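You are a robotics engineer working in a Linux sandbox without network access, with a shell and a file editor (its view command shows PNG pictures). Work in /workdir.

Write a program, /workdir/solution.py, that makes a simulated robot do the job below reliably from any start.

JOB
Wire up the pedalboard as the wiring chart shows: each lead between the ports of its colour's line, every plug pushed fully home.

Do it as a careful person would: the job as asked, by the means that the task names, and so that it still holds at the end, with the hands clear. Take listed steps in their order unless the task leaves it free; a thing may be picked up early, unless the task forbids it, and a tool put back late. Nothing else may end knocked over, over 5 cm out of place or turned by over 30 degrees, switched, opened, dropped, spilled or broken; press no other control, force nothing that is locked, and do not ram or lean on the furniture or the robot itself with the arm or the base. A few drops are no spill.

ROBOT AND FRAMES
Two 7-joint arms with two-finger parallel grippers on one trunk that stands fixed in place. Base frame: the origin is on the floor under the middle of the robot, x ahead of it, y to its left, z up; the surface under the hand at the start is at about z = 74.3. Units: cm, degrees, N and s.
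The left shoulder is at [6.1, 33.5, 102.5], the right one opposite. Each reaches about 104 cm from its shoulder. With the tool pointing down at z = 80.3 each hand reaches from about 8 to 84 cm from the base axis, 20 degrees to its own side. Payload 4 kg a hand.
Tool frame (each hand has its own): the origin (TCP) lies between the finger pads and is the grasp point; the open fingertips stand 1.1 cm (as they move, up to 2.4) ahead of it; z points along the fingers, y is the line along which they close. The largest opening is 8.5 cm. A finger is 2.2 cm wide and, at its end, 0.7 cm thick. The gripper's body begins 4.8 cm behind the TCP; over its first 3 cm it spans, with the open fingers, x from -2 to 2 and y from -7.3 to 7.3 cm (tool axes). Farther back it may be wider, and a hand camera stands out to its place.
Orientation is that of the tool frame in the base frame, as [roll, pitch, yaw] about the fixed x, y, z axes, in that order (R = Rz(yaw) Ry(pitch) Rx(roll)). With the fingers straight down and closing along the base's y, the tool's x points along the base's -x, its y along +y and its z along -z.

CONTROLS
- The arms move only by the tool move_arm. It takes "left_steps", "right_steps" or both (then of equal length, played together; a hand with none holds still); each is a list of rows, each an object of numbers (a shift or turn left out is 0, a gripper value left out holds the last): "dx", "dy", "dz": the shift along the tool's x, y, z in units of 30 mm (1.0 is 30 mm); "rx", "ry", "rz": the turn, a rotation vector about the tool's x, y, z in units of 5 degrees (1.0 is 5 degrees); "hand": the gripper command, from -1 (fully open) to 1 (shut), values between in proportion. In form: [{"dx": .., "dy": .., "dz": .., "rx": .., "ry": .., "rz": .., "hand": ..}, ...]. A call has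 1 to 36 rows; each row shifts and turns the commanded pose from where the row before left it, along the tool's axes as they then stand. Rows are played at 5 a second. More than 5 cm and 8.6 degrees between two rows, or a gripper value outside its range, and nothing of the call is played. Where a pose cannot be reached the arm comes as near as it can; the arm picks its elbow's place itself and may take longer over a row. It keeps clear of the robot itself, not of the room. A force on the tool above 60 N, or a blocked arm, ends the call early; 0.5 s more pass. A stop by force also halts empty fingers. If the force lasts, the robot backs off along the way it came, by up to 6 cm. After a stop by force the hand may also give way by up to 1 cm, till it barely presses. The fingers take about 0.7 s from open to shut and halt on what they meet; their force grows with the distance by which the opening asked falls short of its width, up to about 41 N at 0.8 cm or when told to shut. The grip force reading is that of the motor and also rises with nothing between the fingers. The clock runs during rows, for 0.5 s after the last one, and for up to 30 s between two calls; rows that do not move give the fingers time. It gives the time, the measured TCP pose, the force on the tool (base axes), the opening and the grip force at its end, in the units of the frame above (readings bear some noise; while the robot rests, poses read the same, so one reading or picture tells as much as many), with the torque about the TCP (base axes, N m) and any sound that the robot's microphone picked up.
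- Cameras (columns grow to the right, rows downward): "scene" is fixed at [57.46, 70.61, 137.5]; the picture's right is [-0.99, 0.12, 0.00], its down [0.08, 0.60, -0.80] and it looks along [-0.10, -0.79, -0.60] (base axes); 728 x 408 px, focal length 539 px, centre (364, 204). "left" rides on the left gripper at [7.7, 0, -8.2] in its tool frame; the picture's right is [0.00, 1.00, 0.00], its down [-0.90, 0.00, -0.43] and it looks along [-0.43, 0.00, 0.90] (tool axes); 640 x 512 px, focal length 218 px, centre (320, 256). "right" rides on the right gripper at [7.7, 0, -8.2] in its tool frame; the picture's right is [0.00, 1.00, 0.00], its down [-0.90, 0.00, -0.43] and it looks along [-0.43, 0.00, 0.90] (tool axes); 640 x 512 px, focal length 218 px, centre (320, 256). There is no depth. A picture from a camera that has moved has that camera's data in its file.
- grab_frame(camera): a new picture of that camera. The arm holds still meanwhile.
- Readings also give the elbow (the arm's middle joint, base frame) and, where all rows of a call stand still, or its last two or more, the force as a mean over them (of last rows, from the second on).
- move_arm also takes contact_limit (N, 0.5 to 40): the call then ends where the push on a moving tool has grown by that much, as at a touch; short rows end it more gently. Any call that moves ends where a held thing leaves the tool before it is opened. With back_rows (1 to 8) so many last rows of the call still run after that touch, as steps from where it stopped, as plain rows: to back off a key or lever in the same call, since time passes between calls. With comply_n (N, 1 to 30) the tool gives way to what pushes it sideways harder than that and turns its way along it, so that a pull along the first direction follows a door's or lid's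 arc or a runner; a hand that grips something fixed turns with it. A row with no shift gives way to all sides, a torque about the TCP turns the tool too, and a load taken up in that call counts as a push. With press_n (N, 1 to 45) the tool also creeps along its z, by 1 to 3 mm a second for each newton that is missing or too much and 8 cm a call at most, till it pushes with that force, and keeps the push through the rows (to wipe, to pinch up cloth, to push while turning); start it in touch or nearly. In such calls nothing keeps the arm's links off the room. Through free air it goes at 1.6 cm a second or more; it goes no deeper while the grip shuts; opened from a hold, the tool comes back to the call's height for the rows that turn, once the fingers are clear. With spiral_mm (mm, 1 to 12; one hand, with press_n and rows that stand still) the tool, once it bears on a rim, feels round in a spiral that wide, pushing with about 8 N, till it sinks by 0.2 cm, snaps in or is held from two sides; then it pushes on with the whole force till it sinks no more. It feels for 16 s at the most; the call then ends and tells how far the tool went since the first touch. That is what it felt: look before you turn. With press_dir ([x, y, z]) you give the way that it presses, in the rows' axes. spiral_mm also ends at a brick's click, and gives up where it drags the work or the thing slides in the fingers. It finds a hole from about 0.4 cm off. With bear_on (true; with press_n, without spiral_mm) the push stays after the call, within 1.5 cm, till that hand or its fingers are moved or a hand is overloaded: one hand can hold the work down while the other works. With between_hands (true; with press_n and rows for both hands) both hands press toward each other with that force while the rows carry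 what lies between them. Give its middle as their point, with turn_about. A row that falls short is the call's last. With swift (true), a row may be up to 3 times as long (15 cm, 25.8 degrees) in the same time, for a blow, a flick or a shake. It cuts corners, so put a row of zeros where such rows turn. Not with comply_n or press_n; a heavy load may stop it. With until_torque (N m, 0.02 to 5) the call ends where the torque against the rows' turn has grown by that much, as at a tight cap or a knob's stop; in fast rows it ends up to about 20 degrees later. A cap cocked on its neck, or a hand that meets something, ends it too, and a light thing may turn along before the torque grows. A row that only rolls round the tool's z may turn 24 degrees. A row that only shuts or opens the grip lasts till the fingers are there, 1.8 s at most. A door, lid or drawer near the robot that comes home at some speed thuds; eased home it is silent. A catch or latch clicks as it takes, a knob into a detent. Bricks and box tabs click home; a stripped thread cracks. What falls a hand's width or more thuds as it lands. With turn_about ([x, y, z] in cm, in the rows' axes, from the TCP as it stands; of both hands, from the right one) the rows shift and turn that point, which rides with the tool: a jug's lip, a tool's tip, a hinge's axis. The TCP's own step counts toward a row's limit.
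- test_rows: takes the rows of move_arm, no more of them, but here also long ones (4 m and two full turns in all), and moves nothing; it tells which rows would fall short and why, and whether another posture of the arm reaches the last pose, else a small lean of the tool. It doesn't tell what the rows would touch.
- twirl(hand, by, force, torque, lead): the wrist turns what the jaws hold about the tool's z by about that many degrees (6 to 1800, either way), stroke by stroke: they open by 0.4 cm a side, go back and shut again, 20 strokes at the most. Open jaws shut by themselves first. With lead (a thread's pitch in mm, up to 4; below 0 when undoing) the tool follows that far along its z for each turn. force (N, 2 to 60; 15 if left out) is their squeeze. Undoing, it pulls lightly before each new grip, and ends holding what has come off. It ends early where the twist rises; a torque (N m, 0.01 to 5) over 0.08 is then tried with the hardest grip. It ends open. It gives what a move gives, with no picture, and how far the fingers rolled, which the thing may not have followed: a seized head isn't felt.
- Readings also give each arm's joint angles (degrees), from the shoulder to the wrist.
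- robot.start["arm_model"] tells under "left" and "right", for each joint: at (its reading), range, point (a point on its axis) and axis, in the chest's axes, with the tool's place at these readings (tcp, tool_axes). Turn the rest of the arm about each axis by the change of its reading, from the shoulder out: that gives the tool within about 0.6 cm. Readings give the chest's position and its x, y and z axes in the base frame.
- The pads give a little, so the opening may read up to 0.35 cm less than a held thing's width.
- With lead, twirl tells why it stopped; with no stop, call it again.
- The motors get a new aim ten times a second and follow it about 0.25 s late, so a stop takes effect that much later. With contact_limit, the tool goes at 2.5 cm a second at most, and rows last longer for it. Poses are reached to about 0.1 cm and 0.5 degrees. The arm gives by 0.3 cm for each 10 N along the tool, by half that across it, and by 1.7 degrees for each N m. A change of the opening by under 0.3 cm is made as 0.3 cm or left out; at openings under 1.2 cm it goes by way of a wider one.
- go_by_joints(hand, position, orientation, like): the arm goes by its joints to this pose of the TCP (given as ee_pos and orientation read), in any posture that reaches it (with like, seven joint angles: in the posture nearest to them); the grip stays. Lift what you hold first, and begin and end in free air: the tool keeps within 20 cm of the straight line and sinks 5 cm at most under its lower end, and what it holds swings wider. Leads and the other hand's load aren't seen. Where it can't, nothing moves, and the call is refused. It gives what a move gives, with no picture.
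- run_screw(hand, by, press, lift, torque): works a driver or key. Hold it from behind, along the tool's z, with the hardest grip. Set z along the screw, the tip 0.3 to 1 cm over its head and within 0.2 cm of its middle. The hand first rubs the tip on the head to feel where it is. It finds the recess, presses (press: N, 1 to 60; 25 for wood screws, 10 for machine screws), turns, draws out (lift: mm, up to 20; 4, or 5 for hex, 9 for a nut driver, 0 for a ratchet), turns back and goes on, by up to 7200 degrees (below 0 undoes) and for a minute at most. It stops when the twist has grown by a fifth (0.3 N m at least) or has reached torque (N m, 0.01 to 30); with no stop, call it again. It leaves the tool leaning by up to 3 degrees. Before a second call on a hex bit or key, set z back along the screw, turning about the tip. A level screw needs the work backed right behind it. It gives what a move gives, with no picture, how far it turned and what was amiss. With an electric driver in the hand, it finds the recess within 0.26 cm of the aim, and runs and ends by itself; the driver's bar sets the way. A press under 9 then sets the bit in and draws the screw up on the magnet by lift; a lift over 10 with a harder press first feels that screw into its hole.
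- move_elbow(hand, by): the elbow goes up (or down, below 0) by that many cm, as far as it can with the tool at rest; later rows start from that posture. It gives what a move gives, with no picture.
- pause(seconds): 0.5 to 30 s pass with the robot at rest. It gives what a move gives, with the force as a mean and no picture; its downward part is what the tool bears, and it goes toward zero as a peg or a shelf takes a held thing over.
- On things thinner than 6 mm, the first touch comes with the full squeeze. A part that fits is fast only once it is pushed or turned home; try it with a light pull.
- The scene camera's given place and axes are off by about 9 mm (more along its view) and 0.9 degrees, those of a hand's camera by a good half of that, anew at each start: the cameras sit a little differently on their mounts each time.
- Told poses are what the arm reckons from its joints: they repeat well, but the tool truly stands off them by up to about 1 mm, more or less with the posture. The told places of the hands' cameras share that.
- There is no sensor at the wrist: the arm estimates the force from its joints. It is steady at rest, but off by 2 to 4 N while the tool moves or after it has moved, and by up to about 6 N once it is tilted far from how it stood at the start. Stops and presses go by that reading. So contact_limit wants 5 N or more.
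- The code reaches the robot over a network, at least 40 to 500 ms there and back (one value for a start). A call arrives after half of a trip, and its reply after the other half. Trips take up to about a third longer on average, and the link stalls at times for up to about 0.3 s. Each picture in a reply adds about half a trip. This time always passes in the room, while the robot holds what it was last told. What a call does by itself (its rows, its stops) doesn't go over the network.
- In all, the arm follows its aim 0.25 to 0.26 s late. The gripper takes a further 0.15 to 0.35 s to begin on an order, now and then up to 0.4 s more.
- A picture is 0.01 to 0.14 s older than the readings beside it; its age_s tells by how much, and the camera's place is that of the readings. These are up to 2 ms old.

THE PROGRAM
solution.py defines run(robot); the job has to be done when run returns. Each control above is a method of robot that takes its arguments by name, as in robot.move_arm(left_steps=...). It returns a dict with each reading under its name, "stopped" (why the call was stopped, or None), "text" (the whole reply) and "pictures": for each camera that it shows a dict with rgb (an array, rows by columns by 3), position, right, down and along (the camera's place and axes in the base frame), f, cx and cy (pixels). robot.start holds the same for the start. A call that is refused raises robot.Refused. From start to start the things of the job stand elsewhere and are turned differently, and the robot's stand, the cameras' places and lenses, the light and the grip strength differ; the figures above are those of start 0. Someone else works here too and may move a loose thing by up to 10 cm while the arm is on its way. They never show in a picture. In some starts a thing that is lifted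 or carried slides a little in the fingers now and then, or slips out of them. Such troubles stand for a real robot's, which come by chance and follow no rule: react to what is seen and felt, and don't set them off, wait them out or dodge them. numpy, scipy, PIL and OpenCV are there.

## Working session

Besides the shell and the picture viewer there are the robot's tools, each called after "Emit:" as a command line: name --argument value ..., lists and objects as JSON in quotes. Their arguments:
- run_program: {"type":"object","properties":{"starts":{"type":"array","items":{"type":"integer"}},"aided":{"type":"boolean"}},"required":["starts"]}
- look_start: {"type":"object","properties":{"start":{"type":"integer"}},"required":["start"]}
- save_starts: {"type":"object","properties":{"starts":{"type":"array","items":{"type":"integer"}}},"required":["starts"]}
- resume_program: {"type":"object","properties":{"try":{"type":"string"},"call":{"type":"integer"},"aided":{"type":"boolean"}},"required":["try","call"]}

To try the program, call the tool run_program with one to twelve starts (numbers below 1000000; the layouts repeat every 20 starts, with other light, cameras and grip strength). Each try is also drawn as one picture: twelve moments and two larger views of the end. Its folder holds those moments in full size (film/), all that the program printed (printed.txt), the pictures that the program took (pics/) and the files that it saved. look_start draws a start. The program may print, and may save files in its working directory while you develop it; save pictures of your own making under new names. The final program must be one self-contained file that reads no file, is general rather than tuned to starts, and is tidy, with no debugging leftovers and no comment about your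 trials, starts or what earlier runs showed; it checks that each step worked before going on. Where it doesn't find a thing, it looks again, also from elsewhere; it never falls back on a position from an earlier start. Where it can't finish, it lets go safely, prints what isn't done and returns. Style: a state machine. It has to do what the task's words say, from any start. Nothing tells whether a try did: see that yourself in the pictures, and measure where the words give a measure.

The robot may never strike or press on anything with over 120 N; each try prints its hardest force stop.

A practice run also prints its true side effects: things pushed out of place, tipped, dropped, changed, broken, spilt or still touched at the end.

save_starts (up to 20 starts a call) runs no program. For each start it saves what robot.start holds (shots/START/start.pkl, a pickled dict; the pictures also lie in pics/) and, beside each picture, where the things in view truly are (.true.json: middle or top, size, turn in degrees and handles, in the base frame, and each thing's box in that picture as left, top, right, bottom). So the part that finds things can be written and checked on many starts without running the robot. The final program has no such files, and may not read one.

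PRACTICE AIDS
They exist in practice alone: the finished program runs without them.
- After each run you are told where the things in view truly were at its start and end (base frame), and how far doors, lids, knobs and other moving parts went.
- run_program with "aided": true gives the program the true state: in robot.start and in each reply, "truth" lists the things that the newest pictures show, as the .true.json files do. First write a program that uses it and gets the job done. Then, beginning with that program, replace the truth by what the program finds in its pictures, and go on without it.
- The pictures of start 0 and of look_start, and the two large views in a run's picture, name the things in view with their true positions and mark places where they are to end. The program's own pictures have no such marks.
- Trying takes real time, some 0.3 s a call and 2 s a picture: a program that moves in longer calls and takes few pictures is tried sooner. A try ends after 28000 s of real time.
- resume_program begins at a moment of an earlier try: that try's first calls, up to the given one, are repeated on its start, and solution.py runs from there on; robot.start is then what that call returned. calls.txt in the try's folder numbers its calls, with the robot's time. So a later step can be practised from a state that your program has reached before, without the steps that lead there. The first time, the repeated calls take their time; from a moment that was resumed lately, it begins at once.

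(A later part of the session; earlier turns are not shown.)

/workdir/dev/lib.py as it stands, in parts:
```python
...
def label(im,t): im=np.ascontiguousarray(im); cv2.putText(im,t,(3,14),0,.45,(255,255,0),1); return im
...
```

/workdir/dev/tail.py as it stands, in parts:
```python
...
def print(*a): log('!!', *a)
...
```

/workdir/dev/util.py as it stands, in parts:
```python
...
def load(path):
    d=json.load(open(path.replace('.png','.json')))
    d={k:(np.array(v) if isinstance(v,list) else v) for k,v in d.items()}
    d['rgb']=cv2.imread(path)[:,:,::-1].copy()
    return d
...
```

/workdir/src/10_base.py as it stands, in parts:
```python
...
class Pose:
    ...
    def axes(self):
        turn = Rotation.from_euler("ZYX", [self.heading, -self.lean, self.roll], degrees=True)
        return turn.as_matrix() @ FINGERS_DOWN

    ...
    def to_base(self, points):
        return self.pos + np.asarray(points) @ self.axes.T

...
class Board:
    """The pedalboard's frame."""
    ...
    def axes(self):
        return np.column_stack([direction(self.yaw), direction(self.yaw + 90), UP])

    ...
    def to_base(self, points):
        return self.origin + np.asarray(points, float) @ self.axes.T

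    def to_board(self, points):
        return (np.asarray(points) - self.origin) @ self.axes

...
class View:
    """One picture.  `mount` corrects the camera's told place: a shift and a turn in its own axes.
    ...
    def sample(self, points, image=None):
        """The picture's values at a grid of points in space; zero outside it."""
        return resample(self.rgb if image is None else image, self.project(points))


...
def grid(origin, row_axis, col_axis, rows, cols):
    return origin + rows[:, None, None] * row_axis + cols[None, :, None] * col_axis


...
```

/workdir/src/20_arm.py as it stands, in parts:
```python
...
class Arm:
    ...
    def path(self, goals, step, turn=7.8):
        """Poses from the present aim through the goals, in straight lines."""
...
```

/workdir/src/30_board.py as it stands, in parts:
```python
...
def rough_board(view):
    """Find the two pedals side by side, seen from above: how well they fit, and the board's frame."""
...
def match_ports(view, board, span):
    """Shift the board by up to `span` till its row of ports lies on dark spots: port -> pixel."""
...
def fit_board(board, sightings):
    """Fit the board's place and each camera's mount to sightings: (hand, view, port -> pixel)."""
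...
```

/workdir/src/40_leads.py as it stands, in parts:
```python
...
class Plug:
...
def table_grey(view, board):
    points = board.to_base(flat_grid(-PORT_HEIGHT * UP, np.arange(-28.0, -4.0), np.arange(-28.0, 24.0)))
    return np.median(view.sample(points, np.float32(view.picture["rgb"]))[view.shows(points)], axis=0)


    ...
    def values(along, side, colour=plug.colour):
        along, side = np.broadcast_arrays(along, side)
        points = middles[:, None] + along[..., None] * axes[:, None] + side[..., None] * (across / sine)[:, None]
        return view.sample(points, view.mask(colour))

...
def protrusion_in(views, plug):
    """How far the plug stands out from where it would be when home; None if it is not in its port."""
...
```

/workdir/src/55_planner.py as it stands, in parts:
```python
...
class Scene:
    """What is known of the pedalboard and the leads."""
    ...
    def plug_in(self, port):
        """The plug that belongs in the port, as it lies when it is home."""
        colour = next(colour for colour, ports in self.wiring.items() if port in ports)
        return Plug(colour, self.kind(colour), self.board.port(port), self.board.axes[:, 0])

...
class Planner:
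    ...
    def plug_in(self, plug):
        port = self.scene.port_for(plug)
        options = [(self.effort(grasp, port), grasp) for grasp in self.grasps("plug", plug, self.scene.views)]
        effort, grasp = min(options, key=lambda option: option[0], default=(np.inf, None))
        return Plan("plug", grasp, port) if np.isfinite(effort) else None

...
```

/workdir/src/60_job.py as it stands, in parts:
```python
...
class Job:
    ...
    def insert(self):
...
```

```bash
cd /workdir; cat runs/029_start20100/pics/522_left.json; python - <<'E'
from PIL import Image
r='runs/029_start20100/pics/'
ims=[Image.open(r+f'{k}_left.png') for k in (507,510,518,520,522,502)]
W=Image.new('RGB',(640*3,512*2))
for i,im in enumerate(ims): W.paste(im,((i%3)*640,(i//3)*512))
W.save('/tmp/m0.png')
E
```

```text
{"position": [43.19, -13.87, 97.23], "right": [-0.0002, 1.0, -0.0018], "down": [0.7595, 0.0013, 0.6505], "along": [0.6505, -0.0012, -0.7595], "f": 218.3, "cx": 320.0, "cy": 256.0, "age_s": 0.03}
```

View /tmp/m0.png

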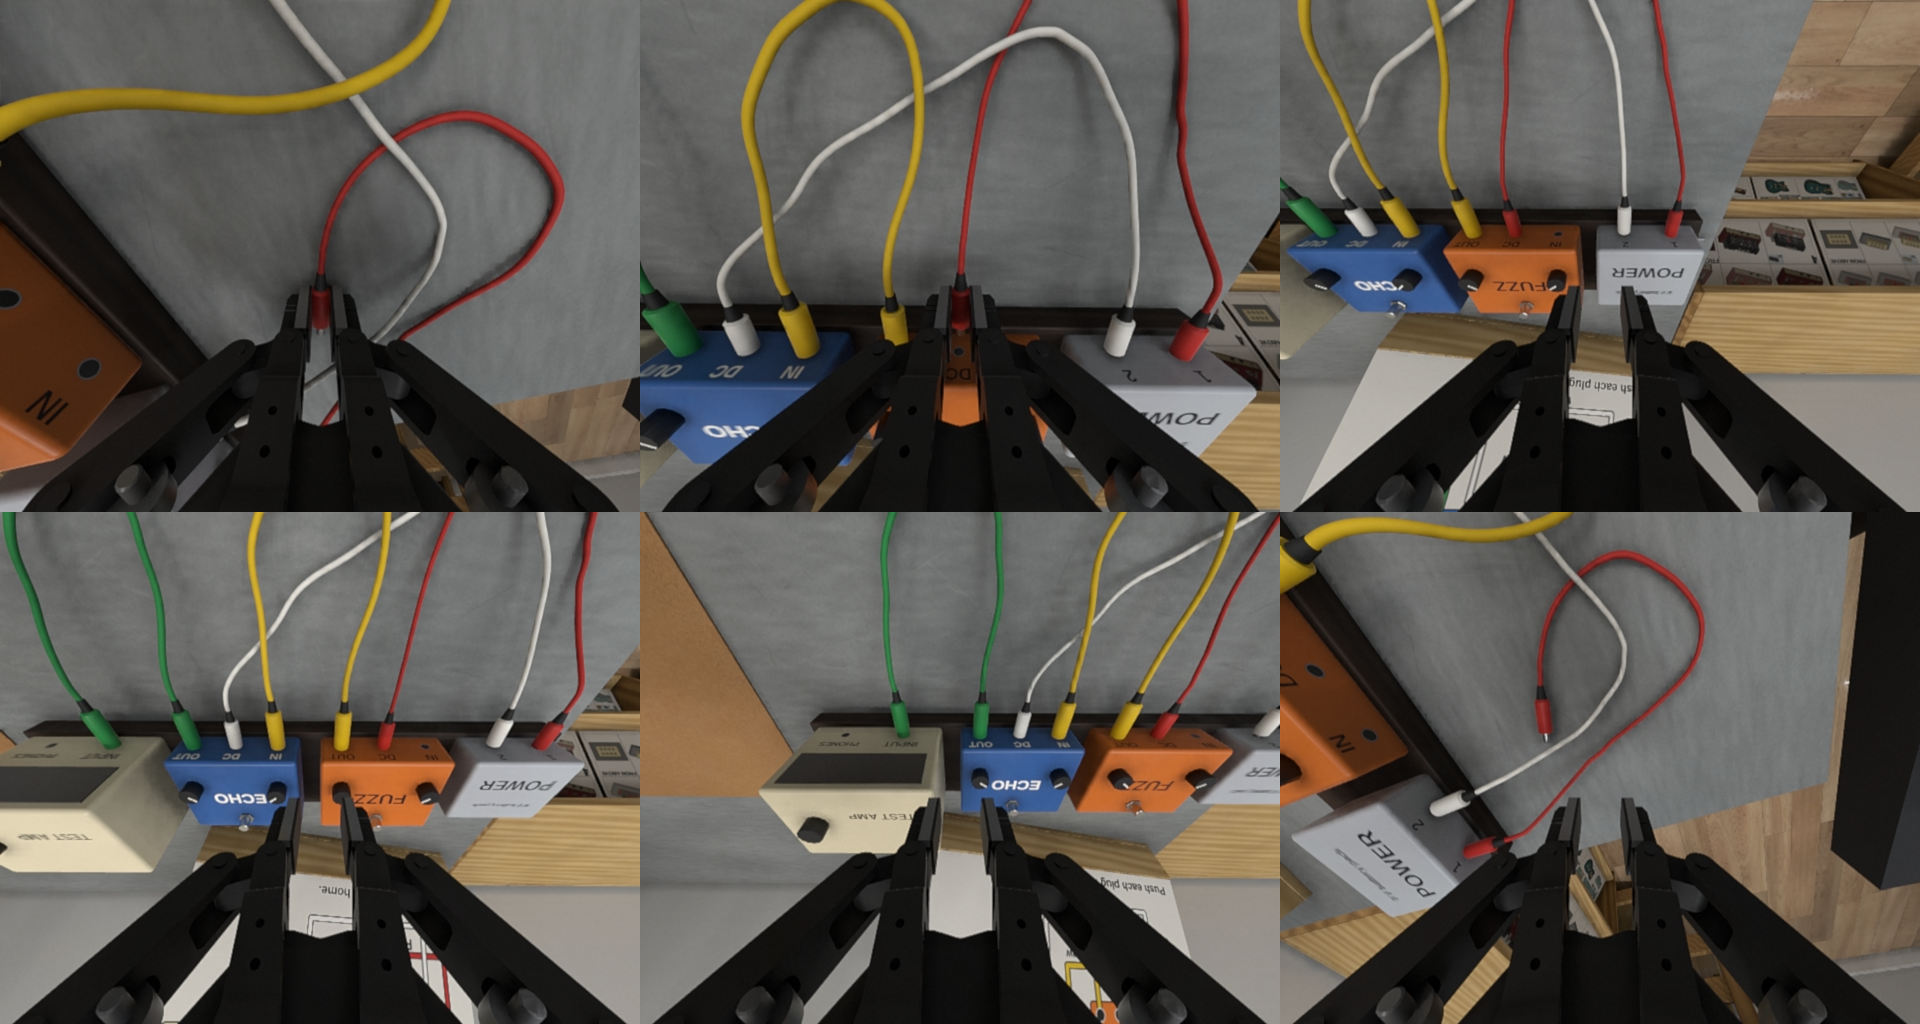

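View /workdir/runs/029_start20100/film.png

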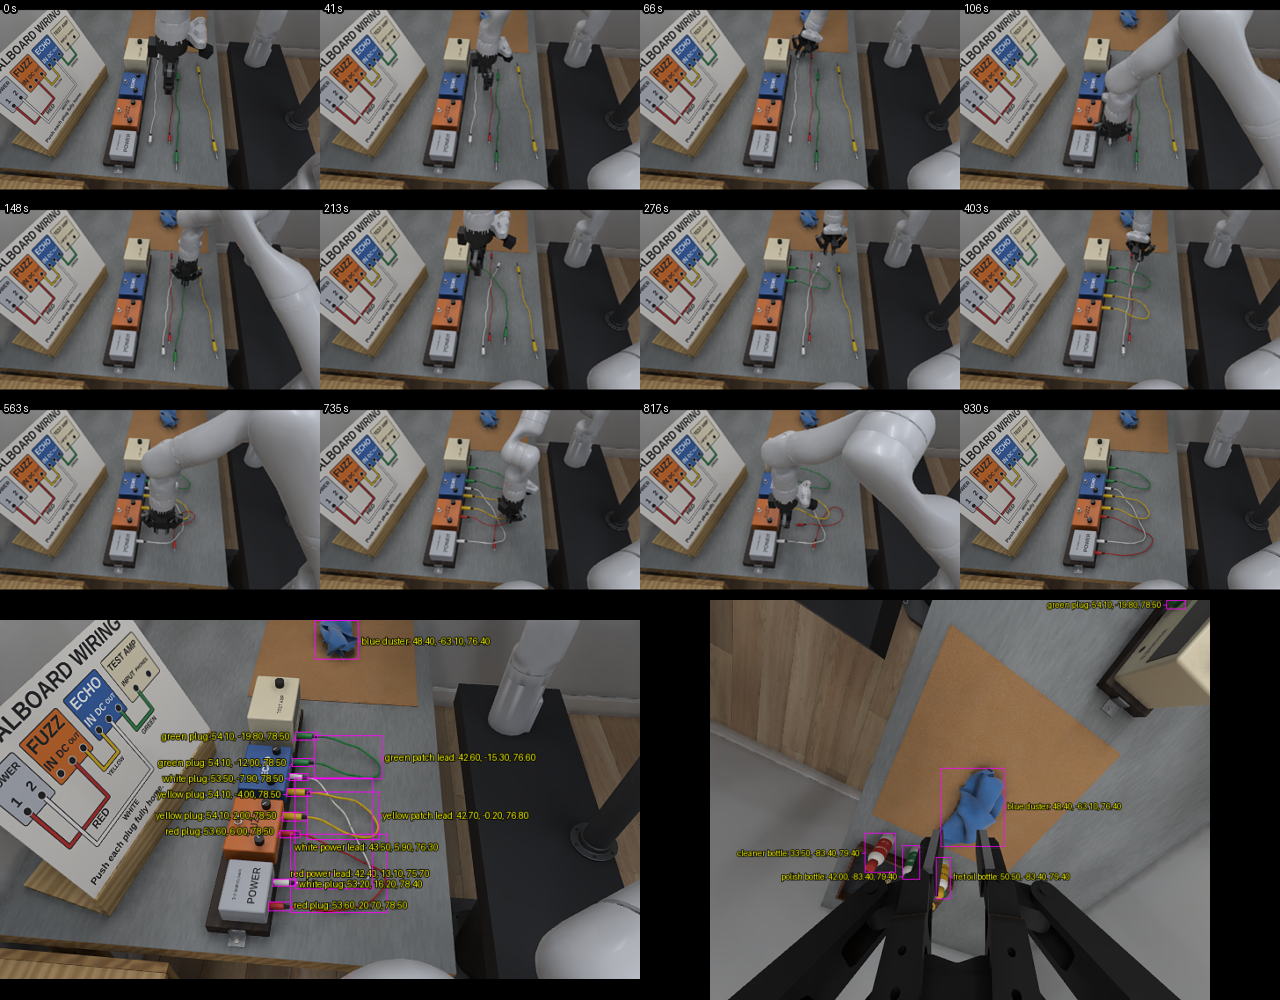

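```bash
cd /workdir; cat dev/lib.py; cat dev/tail.py; cat dev/mk.sh; python - <<'E'
from PIL import Image
r='runs/029_start20100/pics/'
W=Image.new('RGB',(1600,800))
W.paste(Image.open(r+'518_left.png').crop((320,170,420,270)).resize((800,800),Image.BICUBIC),(0,0))
W.paste(Image.open(r+'510_left.png').crop((450,280,590,420)).resize((800,800),Image.BICUBIC),(800,0))
W.save('/tmp/m0.png')
E
```

```text
import sys,pickle,glob,time,os
sys.path.insert(0,'/workdir/dev'); from util import sheet
for f in sorted(glob.glob('/workdir/src/*.py')): exec(compile(open(f).read(),f,'exec'))
np.set_printoptions(precision=2,suppress=True,linewidth=200)
def calib(k):
    d=pickle.load(open(f'/workdir/runs/008_start{k}/cal.pkl','rb')); c=f'/tmp/cal{k}.pkl'
    if not os.path.exists(c):
        board=Board(*d['board']); S=[]
        for e in d['data']:
            if e['tag']=='cal':
                v=View(e['pic']); m=match_ports(v,board,2.5)
                if m: S.append((e['hand'],v,m))
        b,m,res=fit_board(board,S); pickle.dump((b.origin,b.yaw,m),open(c,'wb'))
    o,y,m=pickle.load(open(c,'rb'))
    for e in d['data']: e['view']=View(e['pic'],m[e['hand']])
    return Board(o,y),d['data']
KS=[0,2,4,5,7,9,11,14,16,17]
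def true_plugs(truth):
    out=[]
    leads={t['name'].split()[0]:t for t in truth if 'lead' in t['name']}
    for t in truth:
        if not t['name'].endswith('plug'): continue
        c=t['name'].split()[0]; ctr=np.array(t['centre'])
        if c not in leads: continue
        ends=np.array(leads[c]['corners']); half=t['size'][2]/2
        e=ends[np.argmin(np.abs(np.linalg.norm(ends-ctr,axis=1)-half))]
        out.append((c,ctr,unit(ctr-e)))
    return out
KIND=dict(red=BARREL,white=BARREL,yellow=JACK,green=JACK)
def tplugs(truth): return [Plug(c,KIND[c],ctr+ax*(0.72 if KIND[c] is JACK else 1.25),ax) for c,ctr,ax in true_plugs(truth)]
def perr(p,T):
    t=min([t for t in T if t.colour==p.colour],key=lambda t:np.linalg.norm(t.middle-p.middle),default=None)
    if t is None: return np.full(5,9.)
    d=p.middle-t.middle
    return np.array([d@t.axis,d@unit(np.cross(UP,t.axis)),d[2],wrap(heading_of(p.axis)-heading_of(t.axis)),np.degrees(np.arcsin(p.axis[2])-np.arcsin(t.axis[2]))])
from util import load
def pics(run):
    if not os.path.isdir(run): run=sorted(glob.glob(f'/workdir/runs/{run}'))[-1]
    P=pickle.load(open(run+'/pics.pkl','rb')); fs=[f for f in sorted(glob.glob(run+'/pics/*.png'),key=lambda f:int(os.path.basename(f).split('_')[0])) if not os.path.basename(f).startswith('000')]
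    fs=fs[len(fs)-len(P):]
    for e,f in zip(P,fs):
        e['file']=f; e['pose']=Pose(*e['pose']); e['board']=e['board'] and Board(*e['board'])
        if e['held']: e['held']=Plug(e['held'][0],KIND[e['held'][0]],*e['held'][1:3])
    return P
def view(e): return View(load(e['file']),e['mount'],e['grey'])
def u8(im,g=0.75): return (255*np.clip(im/255.,0,1)**g).astype(np.uint8)
def label(im,t): im=np.ascontiguousarray(im); cv2.putText(im,t,(3,14),0,.45,(255,255,0),1); return im
def ortho(e,cell=0.13,x=(3,-38),y=(33,-50)):
    b=e['board']; return u8(view(e).sample(grid(b.to_base([0,0,-4.1]),b.axes[:,0],b.axes[:,1],np.arange(*x,-cell),np.arange(*y,-cell))))


import pickle as _pk, builtins as _b, sys as _sys, traceback as _tb
np.set_printoptions(precision=2, legacy='1.25', suppress=True, linewidth=200)
_LOG = open('log.txt', 'a', buffering=1)
def log(*a): _b.print(*a, file=_LOG)
def print(*a): log('!!', *a)
_J = {}; _PICS = []
def _look(self, gain=1.0):
    r = self.robot.grab_frame(camera=self.name); j = _J['job']; _J['n'] = _J.get('n', 0) + 1
    _PICS.append(dict(tag=_J['state'], hand=self.name, mount=self.mount, grey=self.grey, pose=astuple(self.pose), gap=self.gap, truth=r.get('truth'),
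                      board=j.board and astuple(j.board), held=j.held and (j.held.colour, j.held.front, j.held.axis), port=j.plan and j.plan.port, seated=set(j.scene.seated if j.scene else ()), call=_J['n']))
    _pk.dump(_PICS, open('pics.pkl', 'wb')); _J['truth'] = r.get('truth')
    log('    pic', _J['n'])
    return View(r['pictures'][self.name], self.mount, self.grey / gain)
Arm.look = _look
_call0 = Arm.call
def _call(self, control, **k):
    s = _call0(self, control, **k); _J['n'] = _J.get('n', 0) + 1; p = self.pose; j = _J.get('job')
    rows = k.get(self.name + '_steps', [])
    log('   ', _J['n'], self.name[0], control if control != 'move_arm' else len(rows), {a[:4]: b for a, b in k.items() if 'steps' not in a and a != 'press_dir'} or '', 't%.0f' % self.reply['time'], j.board.to_board(p.pos) if j and j.board else p.pos, 'h%.0f l%.0f r%.0f' % (p.heading, p.lean, p.roll), 'F', np.round(self.read('force'), 1), 'gap', self.gap, self.reply.get('heard') or '', (s or '')[:150], self.read('joint angles') if control != 'move_arm' or 'reach' in self.reply['text'] else '', [l[:200] for l in self.reply['text'].split('\n') if 'reach' in l] or '')
    return s
Arm.call = _call
def _pl(j, p): return '%s%s h%.0f p%.0f s%.2f' % (p.colour[0], j.board.to_board(p.middle), heading_of(p.axis), np.degrees(np.arcsin(p.axis[2])), p.score)
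_init0 = Job.__init__
def _init(self, robot): _init0(self, robot); _J['job'] = self
Job.__init__ = _init
_pi0 = protrusion_in
def protrusion_in(views, plug):
    r = _pi0(views, plug); j = _J['job']
    _J.setdefault('seats', {})[min(PORTS, key=lambda p: np.linalg.norm(j.board.port(p) - plug.front))] = r
    return r
def _wrap(n):
    f = getattr(Job, n)
    def state(self):
        _J['state'] = n; log('STATE', n)
        nxt = f(self)
        if n == 'calibrate': log('  board', self.board, [a.mount for a in self.arms], [a.grey for a in self.arms])
        if n == 'survey': log('  loose', ' | '.join(_pl(self, p) for p in self.scene.loose))
        if n == 'inspect': log('  SEATS', {k: v and round(v, 2) for k, v in _J['seats'].items()})
        if n in ('choose', 'aim') and self.plan:
            g = self.plan.grasp; log('  PLAN' if n == 'choose' else '  aimed', self.plan.action, g.arm.name, _pl(self, g.plug), 'heading %.0f roll %.0f gap %.1f' % (g.pose.heading, g.pose.roll, g.gap), '->', self.plan.port, self.plan.target and (self.board.to_board(self.plan.target.pos), round(self.plan.target.heading)))
        return nxt
    state.__name__ = n; setattr(Job, n, state)
for _n in 'prepare find_board calibrate read_chart survey choose aim pick lay_down release carry line_up insert press_home inspect recover finish'.split(): _wrap(_n)
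_sh0 = Job.sight_held
def _sh(self):
    r = _sh0(self); log('  SIGHT', r); return r
Job.sight_held = _sh
_run0 = run
def run(robot):
    try: _run0(robot)
    except Exception: log(_tb.format_exc()); _b.print('CRASH', _tb.format_exc()[-300:])
    j = _J['job']; _b.print('seated', j.scene and len(j.scene.seated), 'moves', j.moves, 'setbacks', j.setbacks, 't', max(a.reply['time'] for a in j.arms))
#!/bin/bash
cd /workdir; cat src/*.py dev/tail.py $@ > solution.py; python -m py_compile solution.py && python -m pyflakes solution.py 2>/dev/null | head
```

View /tmp/m0.png

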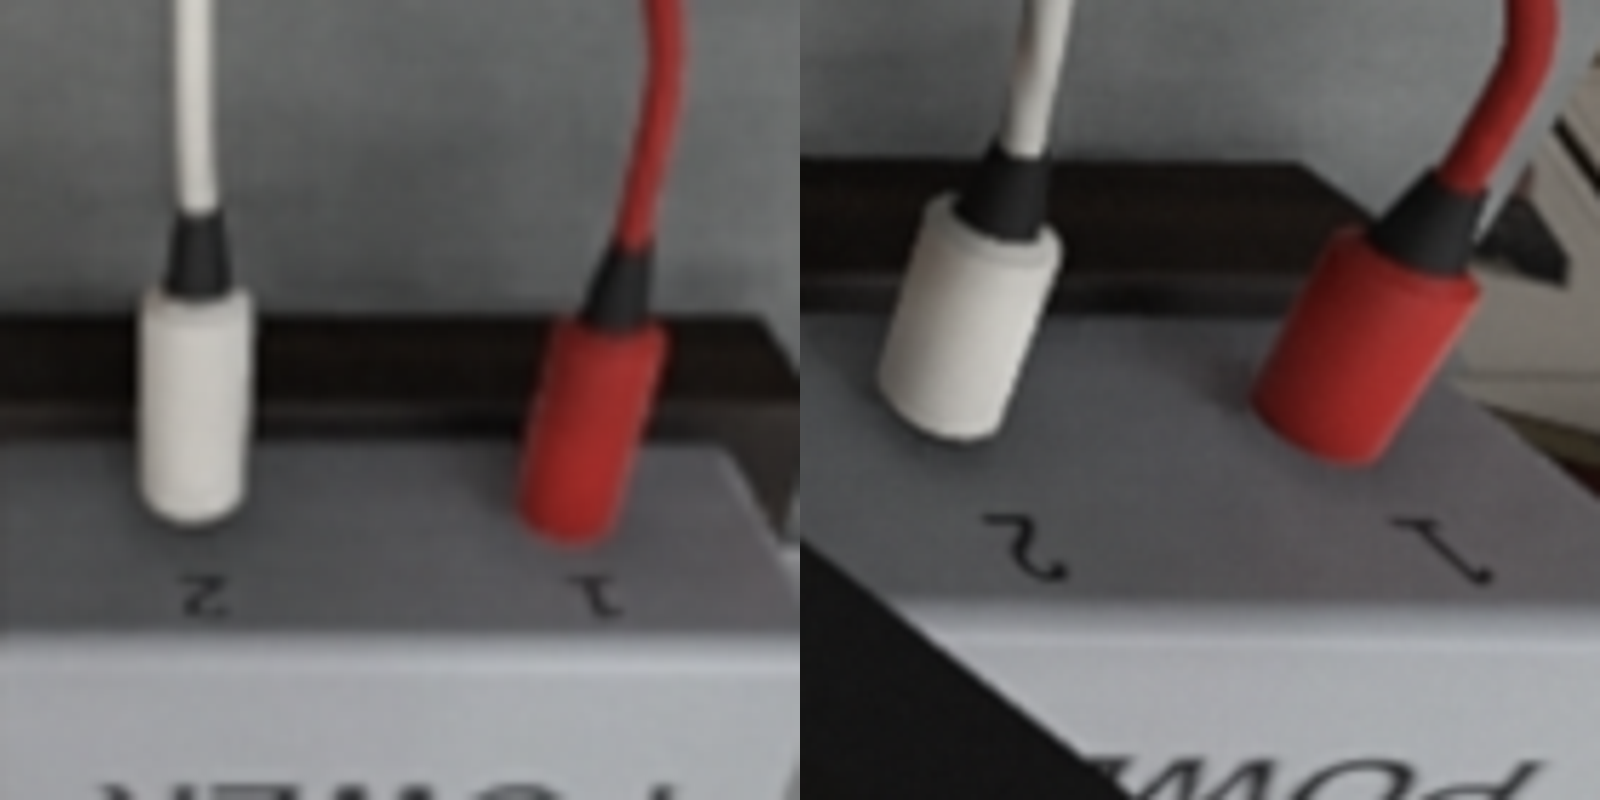

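```bash
cd /workdir; cat > dev/post.py <<'E'
# recalibrate a run without logs from its pictures; measure the protrusions in every picture
import sys; sys.path.insert(0,'/workdir/dev')
from lib import *
import json
def recal(run):
    c='/tmp/recal_'+os.path.basename(run)+'.pkl'
    fs=[f for f in sorted(glob.glob(run+'/pics/*.png'),key=lambda f:int(os.path.basename(f).split('_')[0])) if not os.path.basename(f).startswith('000')]
    if not os.path.exists(c):
        s,board=rough_board(View(load(fs[0]))); S=[]; G={}
        for f in fs[1:11]:
            hand='left' if 'left' in f else 'right'; v=View(load(f)); m=match_ports(v,board,2.5)
            if m: S.append((hand,v,m))
            G[hand]=table_grey(v,board)
        b,m,res=fit_board(board,S); pickle.dump((b.origin,b.yaw,m,G),open(c,'wb'))
    o,y,m,G=pickle.load(open(c,'rb')); b=Board(o,y)
    hand=lambda f:'left' if 'left' in os.path.basename(f) else 'right'
    return b,fs,lambda f:View(load(f),m[hand(f)],G[hand(f)])
W={'red':('POWER 1','FUZZ DC'),'white':('POWER 2','ECHO DC'),'yellow':('FUZZ OUT','ECHO IN'),'green':('ECHO OUT','AMP INPUT')}
if __name__=='__main__':
    run=glob.glob('/workdir/runs/'+sys.argv[1])[-1]; b,fs,V=recal(run); print(b); sc=Scene(b,W)
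    ports=[p for v in W.values() for p in v]; print(' '*12,ports)
    for f in fs[int(sys.argv[2]):]:
        v=V(f); r=[protrusion_in([v],sc.plug_in(p)) for p in ports]
        print(os.path.basename(f)[:9].ljust(10),b.to_board(v.eye).round(0),' '.join('   -  ' if x is None else '%5.2f '%x for x in r))
E
python dev/post.py '029*20100' 55
```

```text
Board(origin=array([54.71, -0.93, 78.48]), yaw=np.float64(0.12950932806111526))
             ['POWER 1', 'FUZZ DC', 'POWER 2', 'ECHO DC', 'FUZZ OUT', 'ECHO IN', 'ECHO OUT', 'AMP INPUT']
255_right  [-14.   7.  28.]    -      -      -   -0.08  -0.02     -      -      -  
260_left.  [-14.  15.  13.]    -      -      -      -      -      -      -      -  
262_left.  [-5. 13. 16.]    -      -      -      -      -      -      -      -  
267_left.  [-11.   9.   6.]    -      -      -      -      -      -      -      -  
270_left.  [-12.  17.  11.]    -      -      -      -      -      -      -      -  
278_left.  [-14.   5.  29.]    -      -   -0.14  -0.10  -0.04  -0.00  -0.10  -0.12 
280_left.  [-21. -13.  29.]    -      -      -      -      -      -      -      -  
284_right  [-14. -28.  13.]    -      -      -      -      -      -      -      -  
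286_right  [ -5. -27.  13.]    -      -      -      -      -      -      -      -  
292_right  [-10. -23.   6.]    -      -      -      -      -      -      -      -  
297_right  [-12.   7.  10.]    -      -      -      -      -      -      -      -  
304_right  [-14.   7.  28.]    -      -   -0.08     -   -0.02     -      -      -  
306_right  [-21. -11.  28.]    -      -      -      -      -      -      -      -  
310_left.  [-17.   7.  13.]    -    0.06     -      -      -      -      -      -  
313_left.  [-8.  7. 15.]    -   -0.02     -      -   -0.14     -      -      -  
330_left.  [-12.  15.  17.]    -    0.02   0.28  -0.12  -0.10  -0.08     -      -  
332_left.  [-12.   1.  17.]    -    0.06   0.20  -0.02  -0.06  -0.00  -0.06  -0.06 
334_left.  [-12. -13.  19.]    -   -0.00     -   -0.02  -0.08  -0.02  -0.06  -0.04 
336_left.  [-21. -13.  29.]    -      -      -      -      -      -      -      -  
338_left.  [-14.   5.  29.]    -      -    0.20  -0.10  -0.06  -0.02  -0.12  -0.12 
342_right  [-17.  14.  13.]    -      -      -      -      -      -      -      -  
344_right  [-8. 14. 14.]    -   -0.00   0.26     -      -      -      -      -  
361_right  [-12. -13.  18.]    -   -0.04     -    0.02  -0.10  -0.06  -0.08  -0.08 
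364_right  [-12.   1.  17.]    -    0.02   0.18  -0.06  -0.08  -0.06  -0.12  -0.10 
366_right  [-12.  15.  17.]    -   -0.02   0.26  -0.08  -0.12  -0.10     -      -  
368_right  [-14.   7.  28.]    -      -    0.26     -   -0.00   0.04     -      -  
370_right  [-21. -11.  28.]    -      -      -      -      -      -      -      -  
372_right  [-13.   2.  14.]    -      -      -   -0.06     -   -0.04     -      -  
374_right  [-20.   8.  13.]    -      -      -      -      -      -      -      -  
385_right  [-21. -11.  28.]    -      -      -      -      -      -      -      -  
387_right  [-14.   7.  28.]    -      -    0.22  -0.06  -0.04     -      -      -  
389_right  [-17.   1.  13.]    -      -      -      -      -      -      -      -  
391_right  [-22.   9.  13.]    -      -      -      -      -      -      -      -  
398_right  [-21. -11.  28.]    -      -      -      -      -      -      -      -  
400_right  [-14.   7.  28.]    -      -    0.20  -0.08  -0.06  -0.02     -      -  
402_right  [-18.  -0.  13.]    -      -      -      -      -      -      -      -  
404_right  [-24.   7.  13.]    -      -      -      -      -      -      -      -  
418_right  [-14.   7.  28.]    -      -    0.24  -0.04     -      -      -      -  
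420_right  [-21. -11.  28.]    -      -      -      -      -      -      -      -  
422_right  [-20.   1.  12.]    -      -      -      -      -      -      -      -  
424_right  [-24.   9.  13.]    -      -      -      -      -      -      -      -  
438_right  [-14.   7.  28.]    -      -    0.26  -0.02  -0.02     -      -      -  
440_right  [-21. -11.  28.]    -      -      -      -      -      -      -      -  
442_right  [-20.   1.  13.]    -      -      -      -      -      -      -      -  
444_right  [-23.  10.  13.]    -      -      -      -      -      -      -      -  
457_right  [-14.   7.  28.]    -      -    0.22  -0.04  -0.02   0.02     -      -  
459_right  [-21. -11.  28.]    -      -      -      -      -      -      -      -  
464_left.  [-11.  12.  15.]    -      -      -      -      -      -      -      -  
466_left.  [-12.   3.  15.]    -      -      -      -      -      -      -      -  
471_left.  [-14.   8.   8.]    -      -      -      -      -      -      -      -  
474_left.  [-12.  22.  11.]    -      -      -      -      -      -      -      -  
482_left.  [-12.  15.  17.] -0.04     -    0.26  -0.10  -0.12  -0.10     -      -  
484_left.  [-12.   1.  17.] -0.04     -    0.22  -0.00  -0.06  -0.02  -0.08  -0.08 
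486_left.  [-12. -13.  19.]    -      -      -    0.04  -0.06  -0.00  -0.04  -0.04 
488_left.  [ -9. -18.  21.]    -      -      -    0.02  -0.10  -0.08  -0.08  -0.06 
490_left.  [-9. -6. 17.]    -      -      -    0.02  -0.06  -0.02  -0.06  -0.06 
492_left.  [-9.  8. 17.] -0.06     -    0.24  -0.06  -0.12  -0.08  -0.14     -  
494_left.  [-9. 20. 17.] -0.04     -    0.28     -   -0.12     -      -      -  
496_left.  [-14.   5.  29.] -0.06     -    0.22  -0.06  -0.04  -0.00  -0.12  -0.12 
498_left.  [-21. -13.  29.]    -      -      -      -      -      -      -      -  
500_left.  [-7.  9. 15.]    -      -      -      -   -0.12     -      -      -  
502_left.  [-15.  12.  13.]    -      -      -      -      -      -      -      -  
507_left.  [-12.   6.   6.]    -      -      -      -      -      -      -      -  
510_left.  [-12.   7.  10.]    -      -      -      -      -      -      -      -  
518_left.  [-12.  15.  17.] -0.04  -0.04   0.28  -0.08  -0.12  -0.10     -      -  
520_left.  [-12.   1.  17.] -0.04  -0.02   0.22  -0.02  -0.06  -0.04  -0.10  -0.10 
522_left.  [-12. -13.  19.]    -   -0.02     -    0.06  -0.04  -0.00  -0.04  -0.02 
```

```bash
cd /workdir; cat > dev/po.py <<'E'
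# ortho views of all high survey pictures of a run without logs
from post import *
run=glob.glob('/workdir/runs/'+sys.argv[1])[-1]; b,fs,V=recal(run)
lo,hi=(int(sys.argv[2]),int(sys.argv[3])) if len(sys.argv)>2 else (0,9999)
ims=[]
for f in fs[11:]:
    n=int(os.path.basename(f).split('_')[0])
    if not lo<=n<=hi: continue
    v=V(f); e=b.to_board(v.eye)
    if e[2]>26 and e[1]>0 and -16<e[0]<-10:
        ims.append(label(u8(v.sample(grid(b.to_base([0,0,-4.1]),b.axes[:,0],b.axes[:,1],np.arange(3,-36,-0.14),np.arange(31,-38,-0.14)))),str(n)))
while len(ims)%4: ims.append(ims[0]*0)
cv2.imwrite('/tmp/m0.png',np.vstack([np.hstack(ims[i:i+4]) for i in range(0,len(ims),4)])[...,::-1]); print(len(ims))
E
cd dev; python po.py '029*20100'
```

```text
20
```

View /tmp/m0.png

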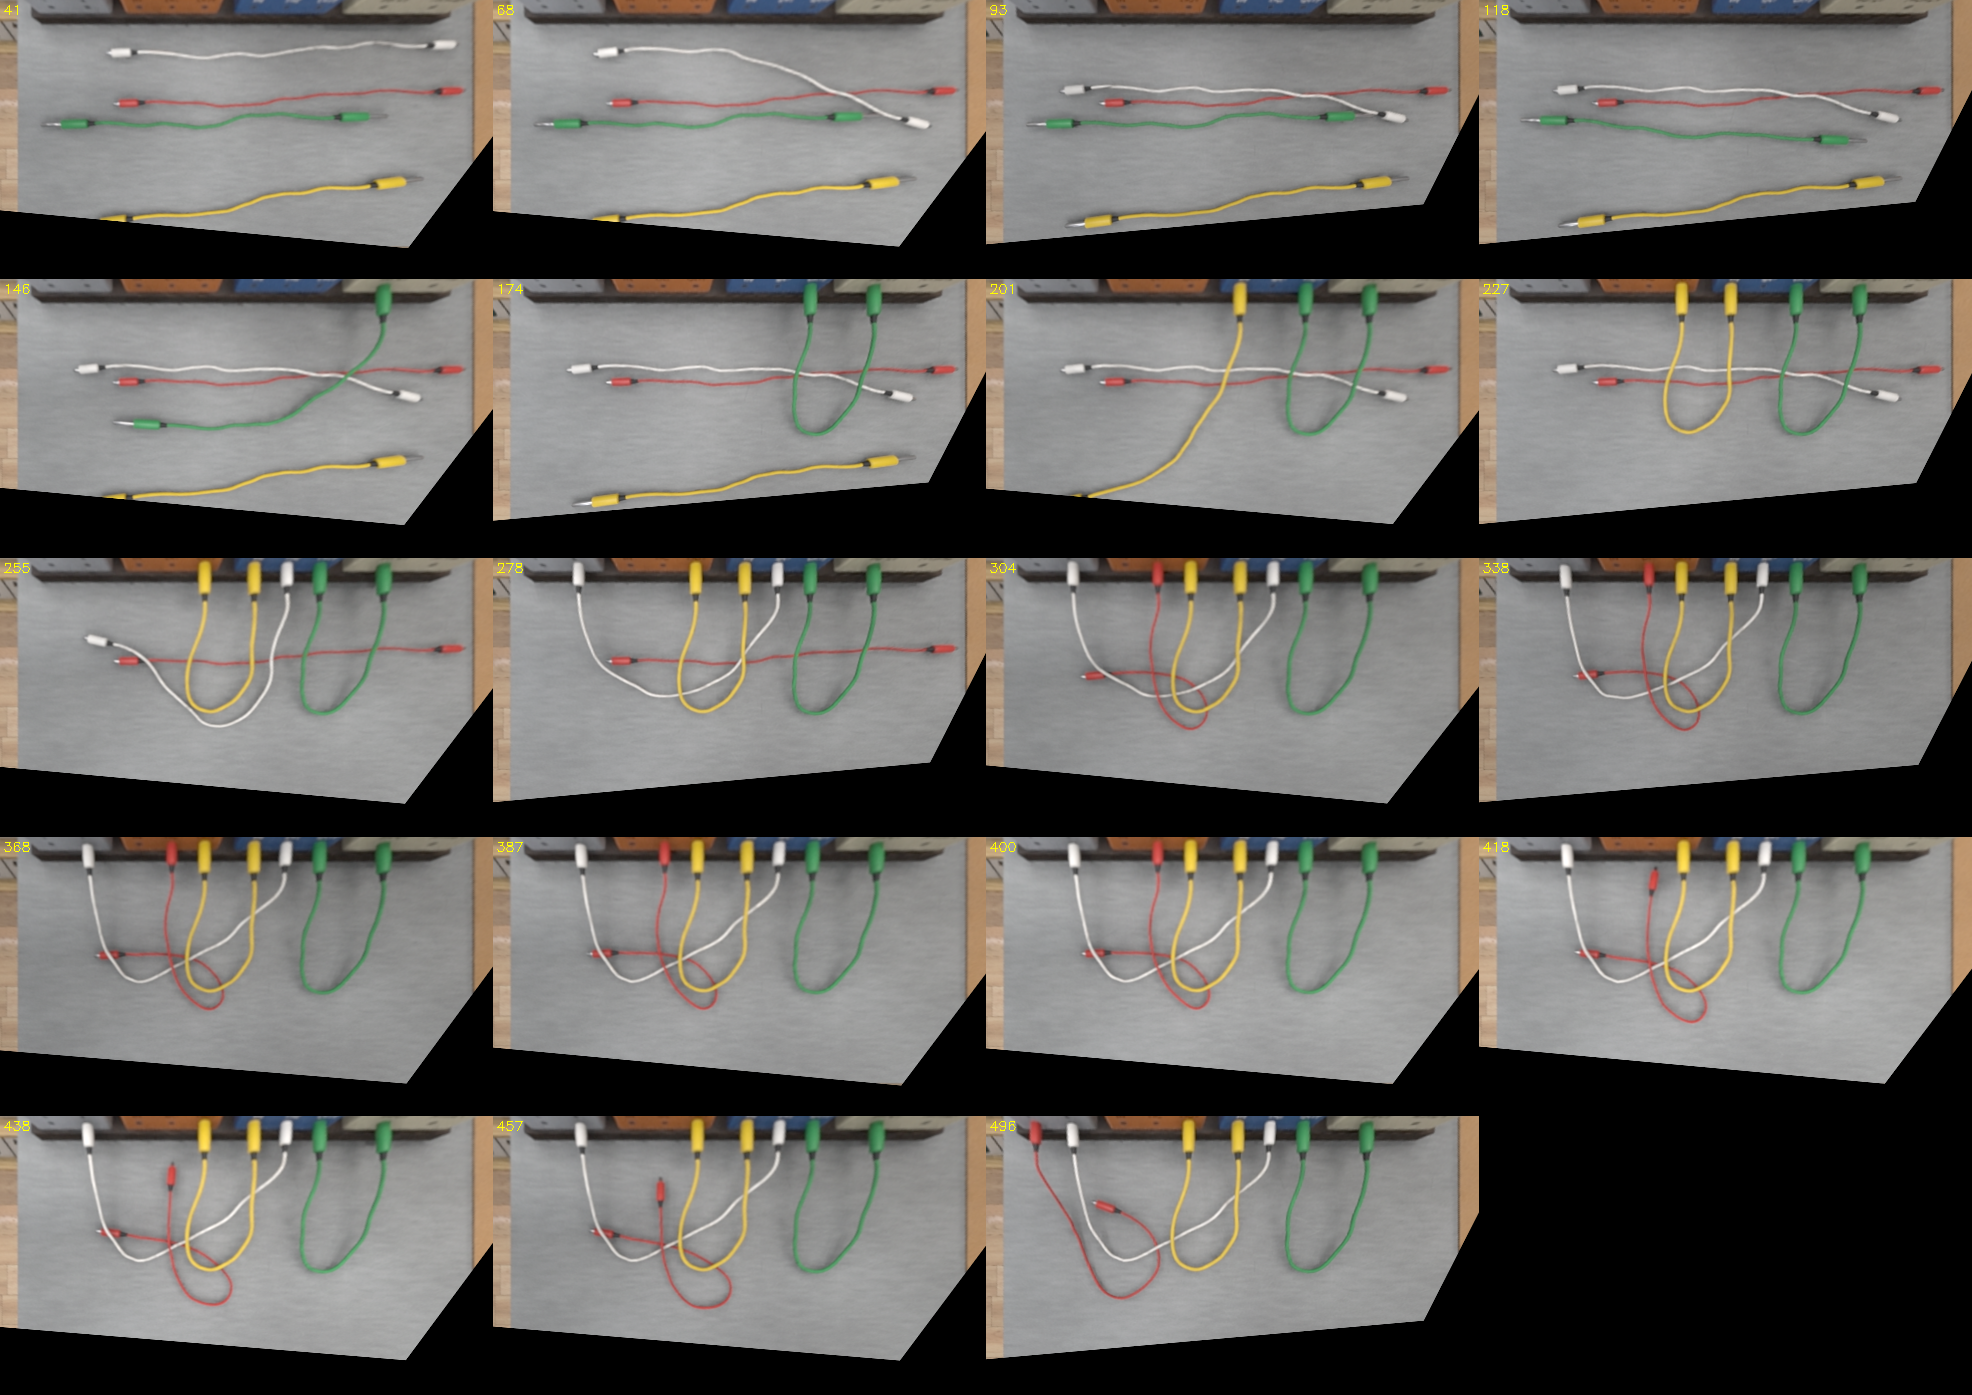

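```bash
cd /workdir/dev; cat ../runs/029_start27247/printed.txt | cut -c1-110; python po.py '029*27247'; python post.py '029*27247' 60 | awk 'NR<3 || /[0-9]\.[0-9][0-9] .*[0-9]\.[0-9][0-9] .*[0-9]\.[0-9][0-9] /' | tail -12
```

```text
Setback in aim: the green lead cannot be taken as it lies
Setback in aim: the red lead cannot be taken as it lies
Setback in choose: no plug can be taken
Setback in aim: the red lead cannot be taken as it lies
Setback in choose: no plug can be taken
Setback in aim: the red lead cannot be taken as it lies
Setback in lay_down: the left arm did not arrive: stopped in row 3 (left hand): the force on the tool changed 
Setback in lay_down: the left arm did not arrive: stopped in row 3 (left hand): the force on the tool changed 
Setback in line_up: the red plug is not seen in the fingers
Setback in pick: the fingers met something 0.37 cm too high
Done: every plug is home in its port.
28
593_left.  [-11.   1.  16.]    -    0.10     -    0.04   0.02  -0.02  -0.06  -0.08 
595_left.  [-12.  -9.  17.]    -    0.02     -    0.08  -0.04  -0.02  -0.06  -0.10 
597_left.  [-11.  -7.  20.]    -    0.08     -    0.08  -0.02  -0.02  -0.06  -0.06 
599_left.  [-8. -5. 16.]    -    0.06     -    0.06  -0.02  -0.02  -0.06  -0.08 
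601_left.  [-8.  8. 16.]    -    0.10     -   -0.00  -0.04  -0.06  -0.10     -  
605_left.  [-14.   6.  27.]    -      -      -    0.02     -    0.02  -0.06  -0.06 
627_left.  [-14.   6.  27.]    -      -   -0.02  -0.00     -    0.02  -0.10  -0.10 
647_right  [-14.   6.  28.]    -    0.14   0.12   0.04   0.06     -   -0.02     -  
665_right  [-14.   7.  28.]    -    0.12   0.10   0.04   0.08   0.08  -0.04     -  
688_left.  [-11.  15.  16.]  0.08   0.12   0.16  -0.02  -0.04  -0.08     -      -  
690_left.  [-11.   1.  16.] -0.00   0.10   0.06  -0.00  -0.00  -0.04  -0.10  -0.10 
693_left.  [-13.  -9.  18.]    -    0.06   0.02   0.08  -0.02  -0.02  -0.04  -0.06 
```

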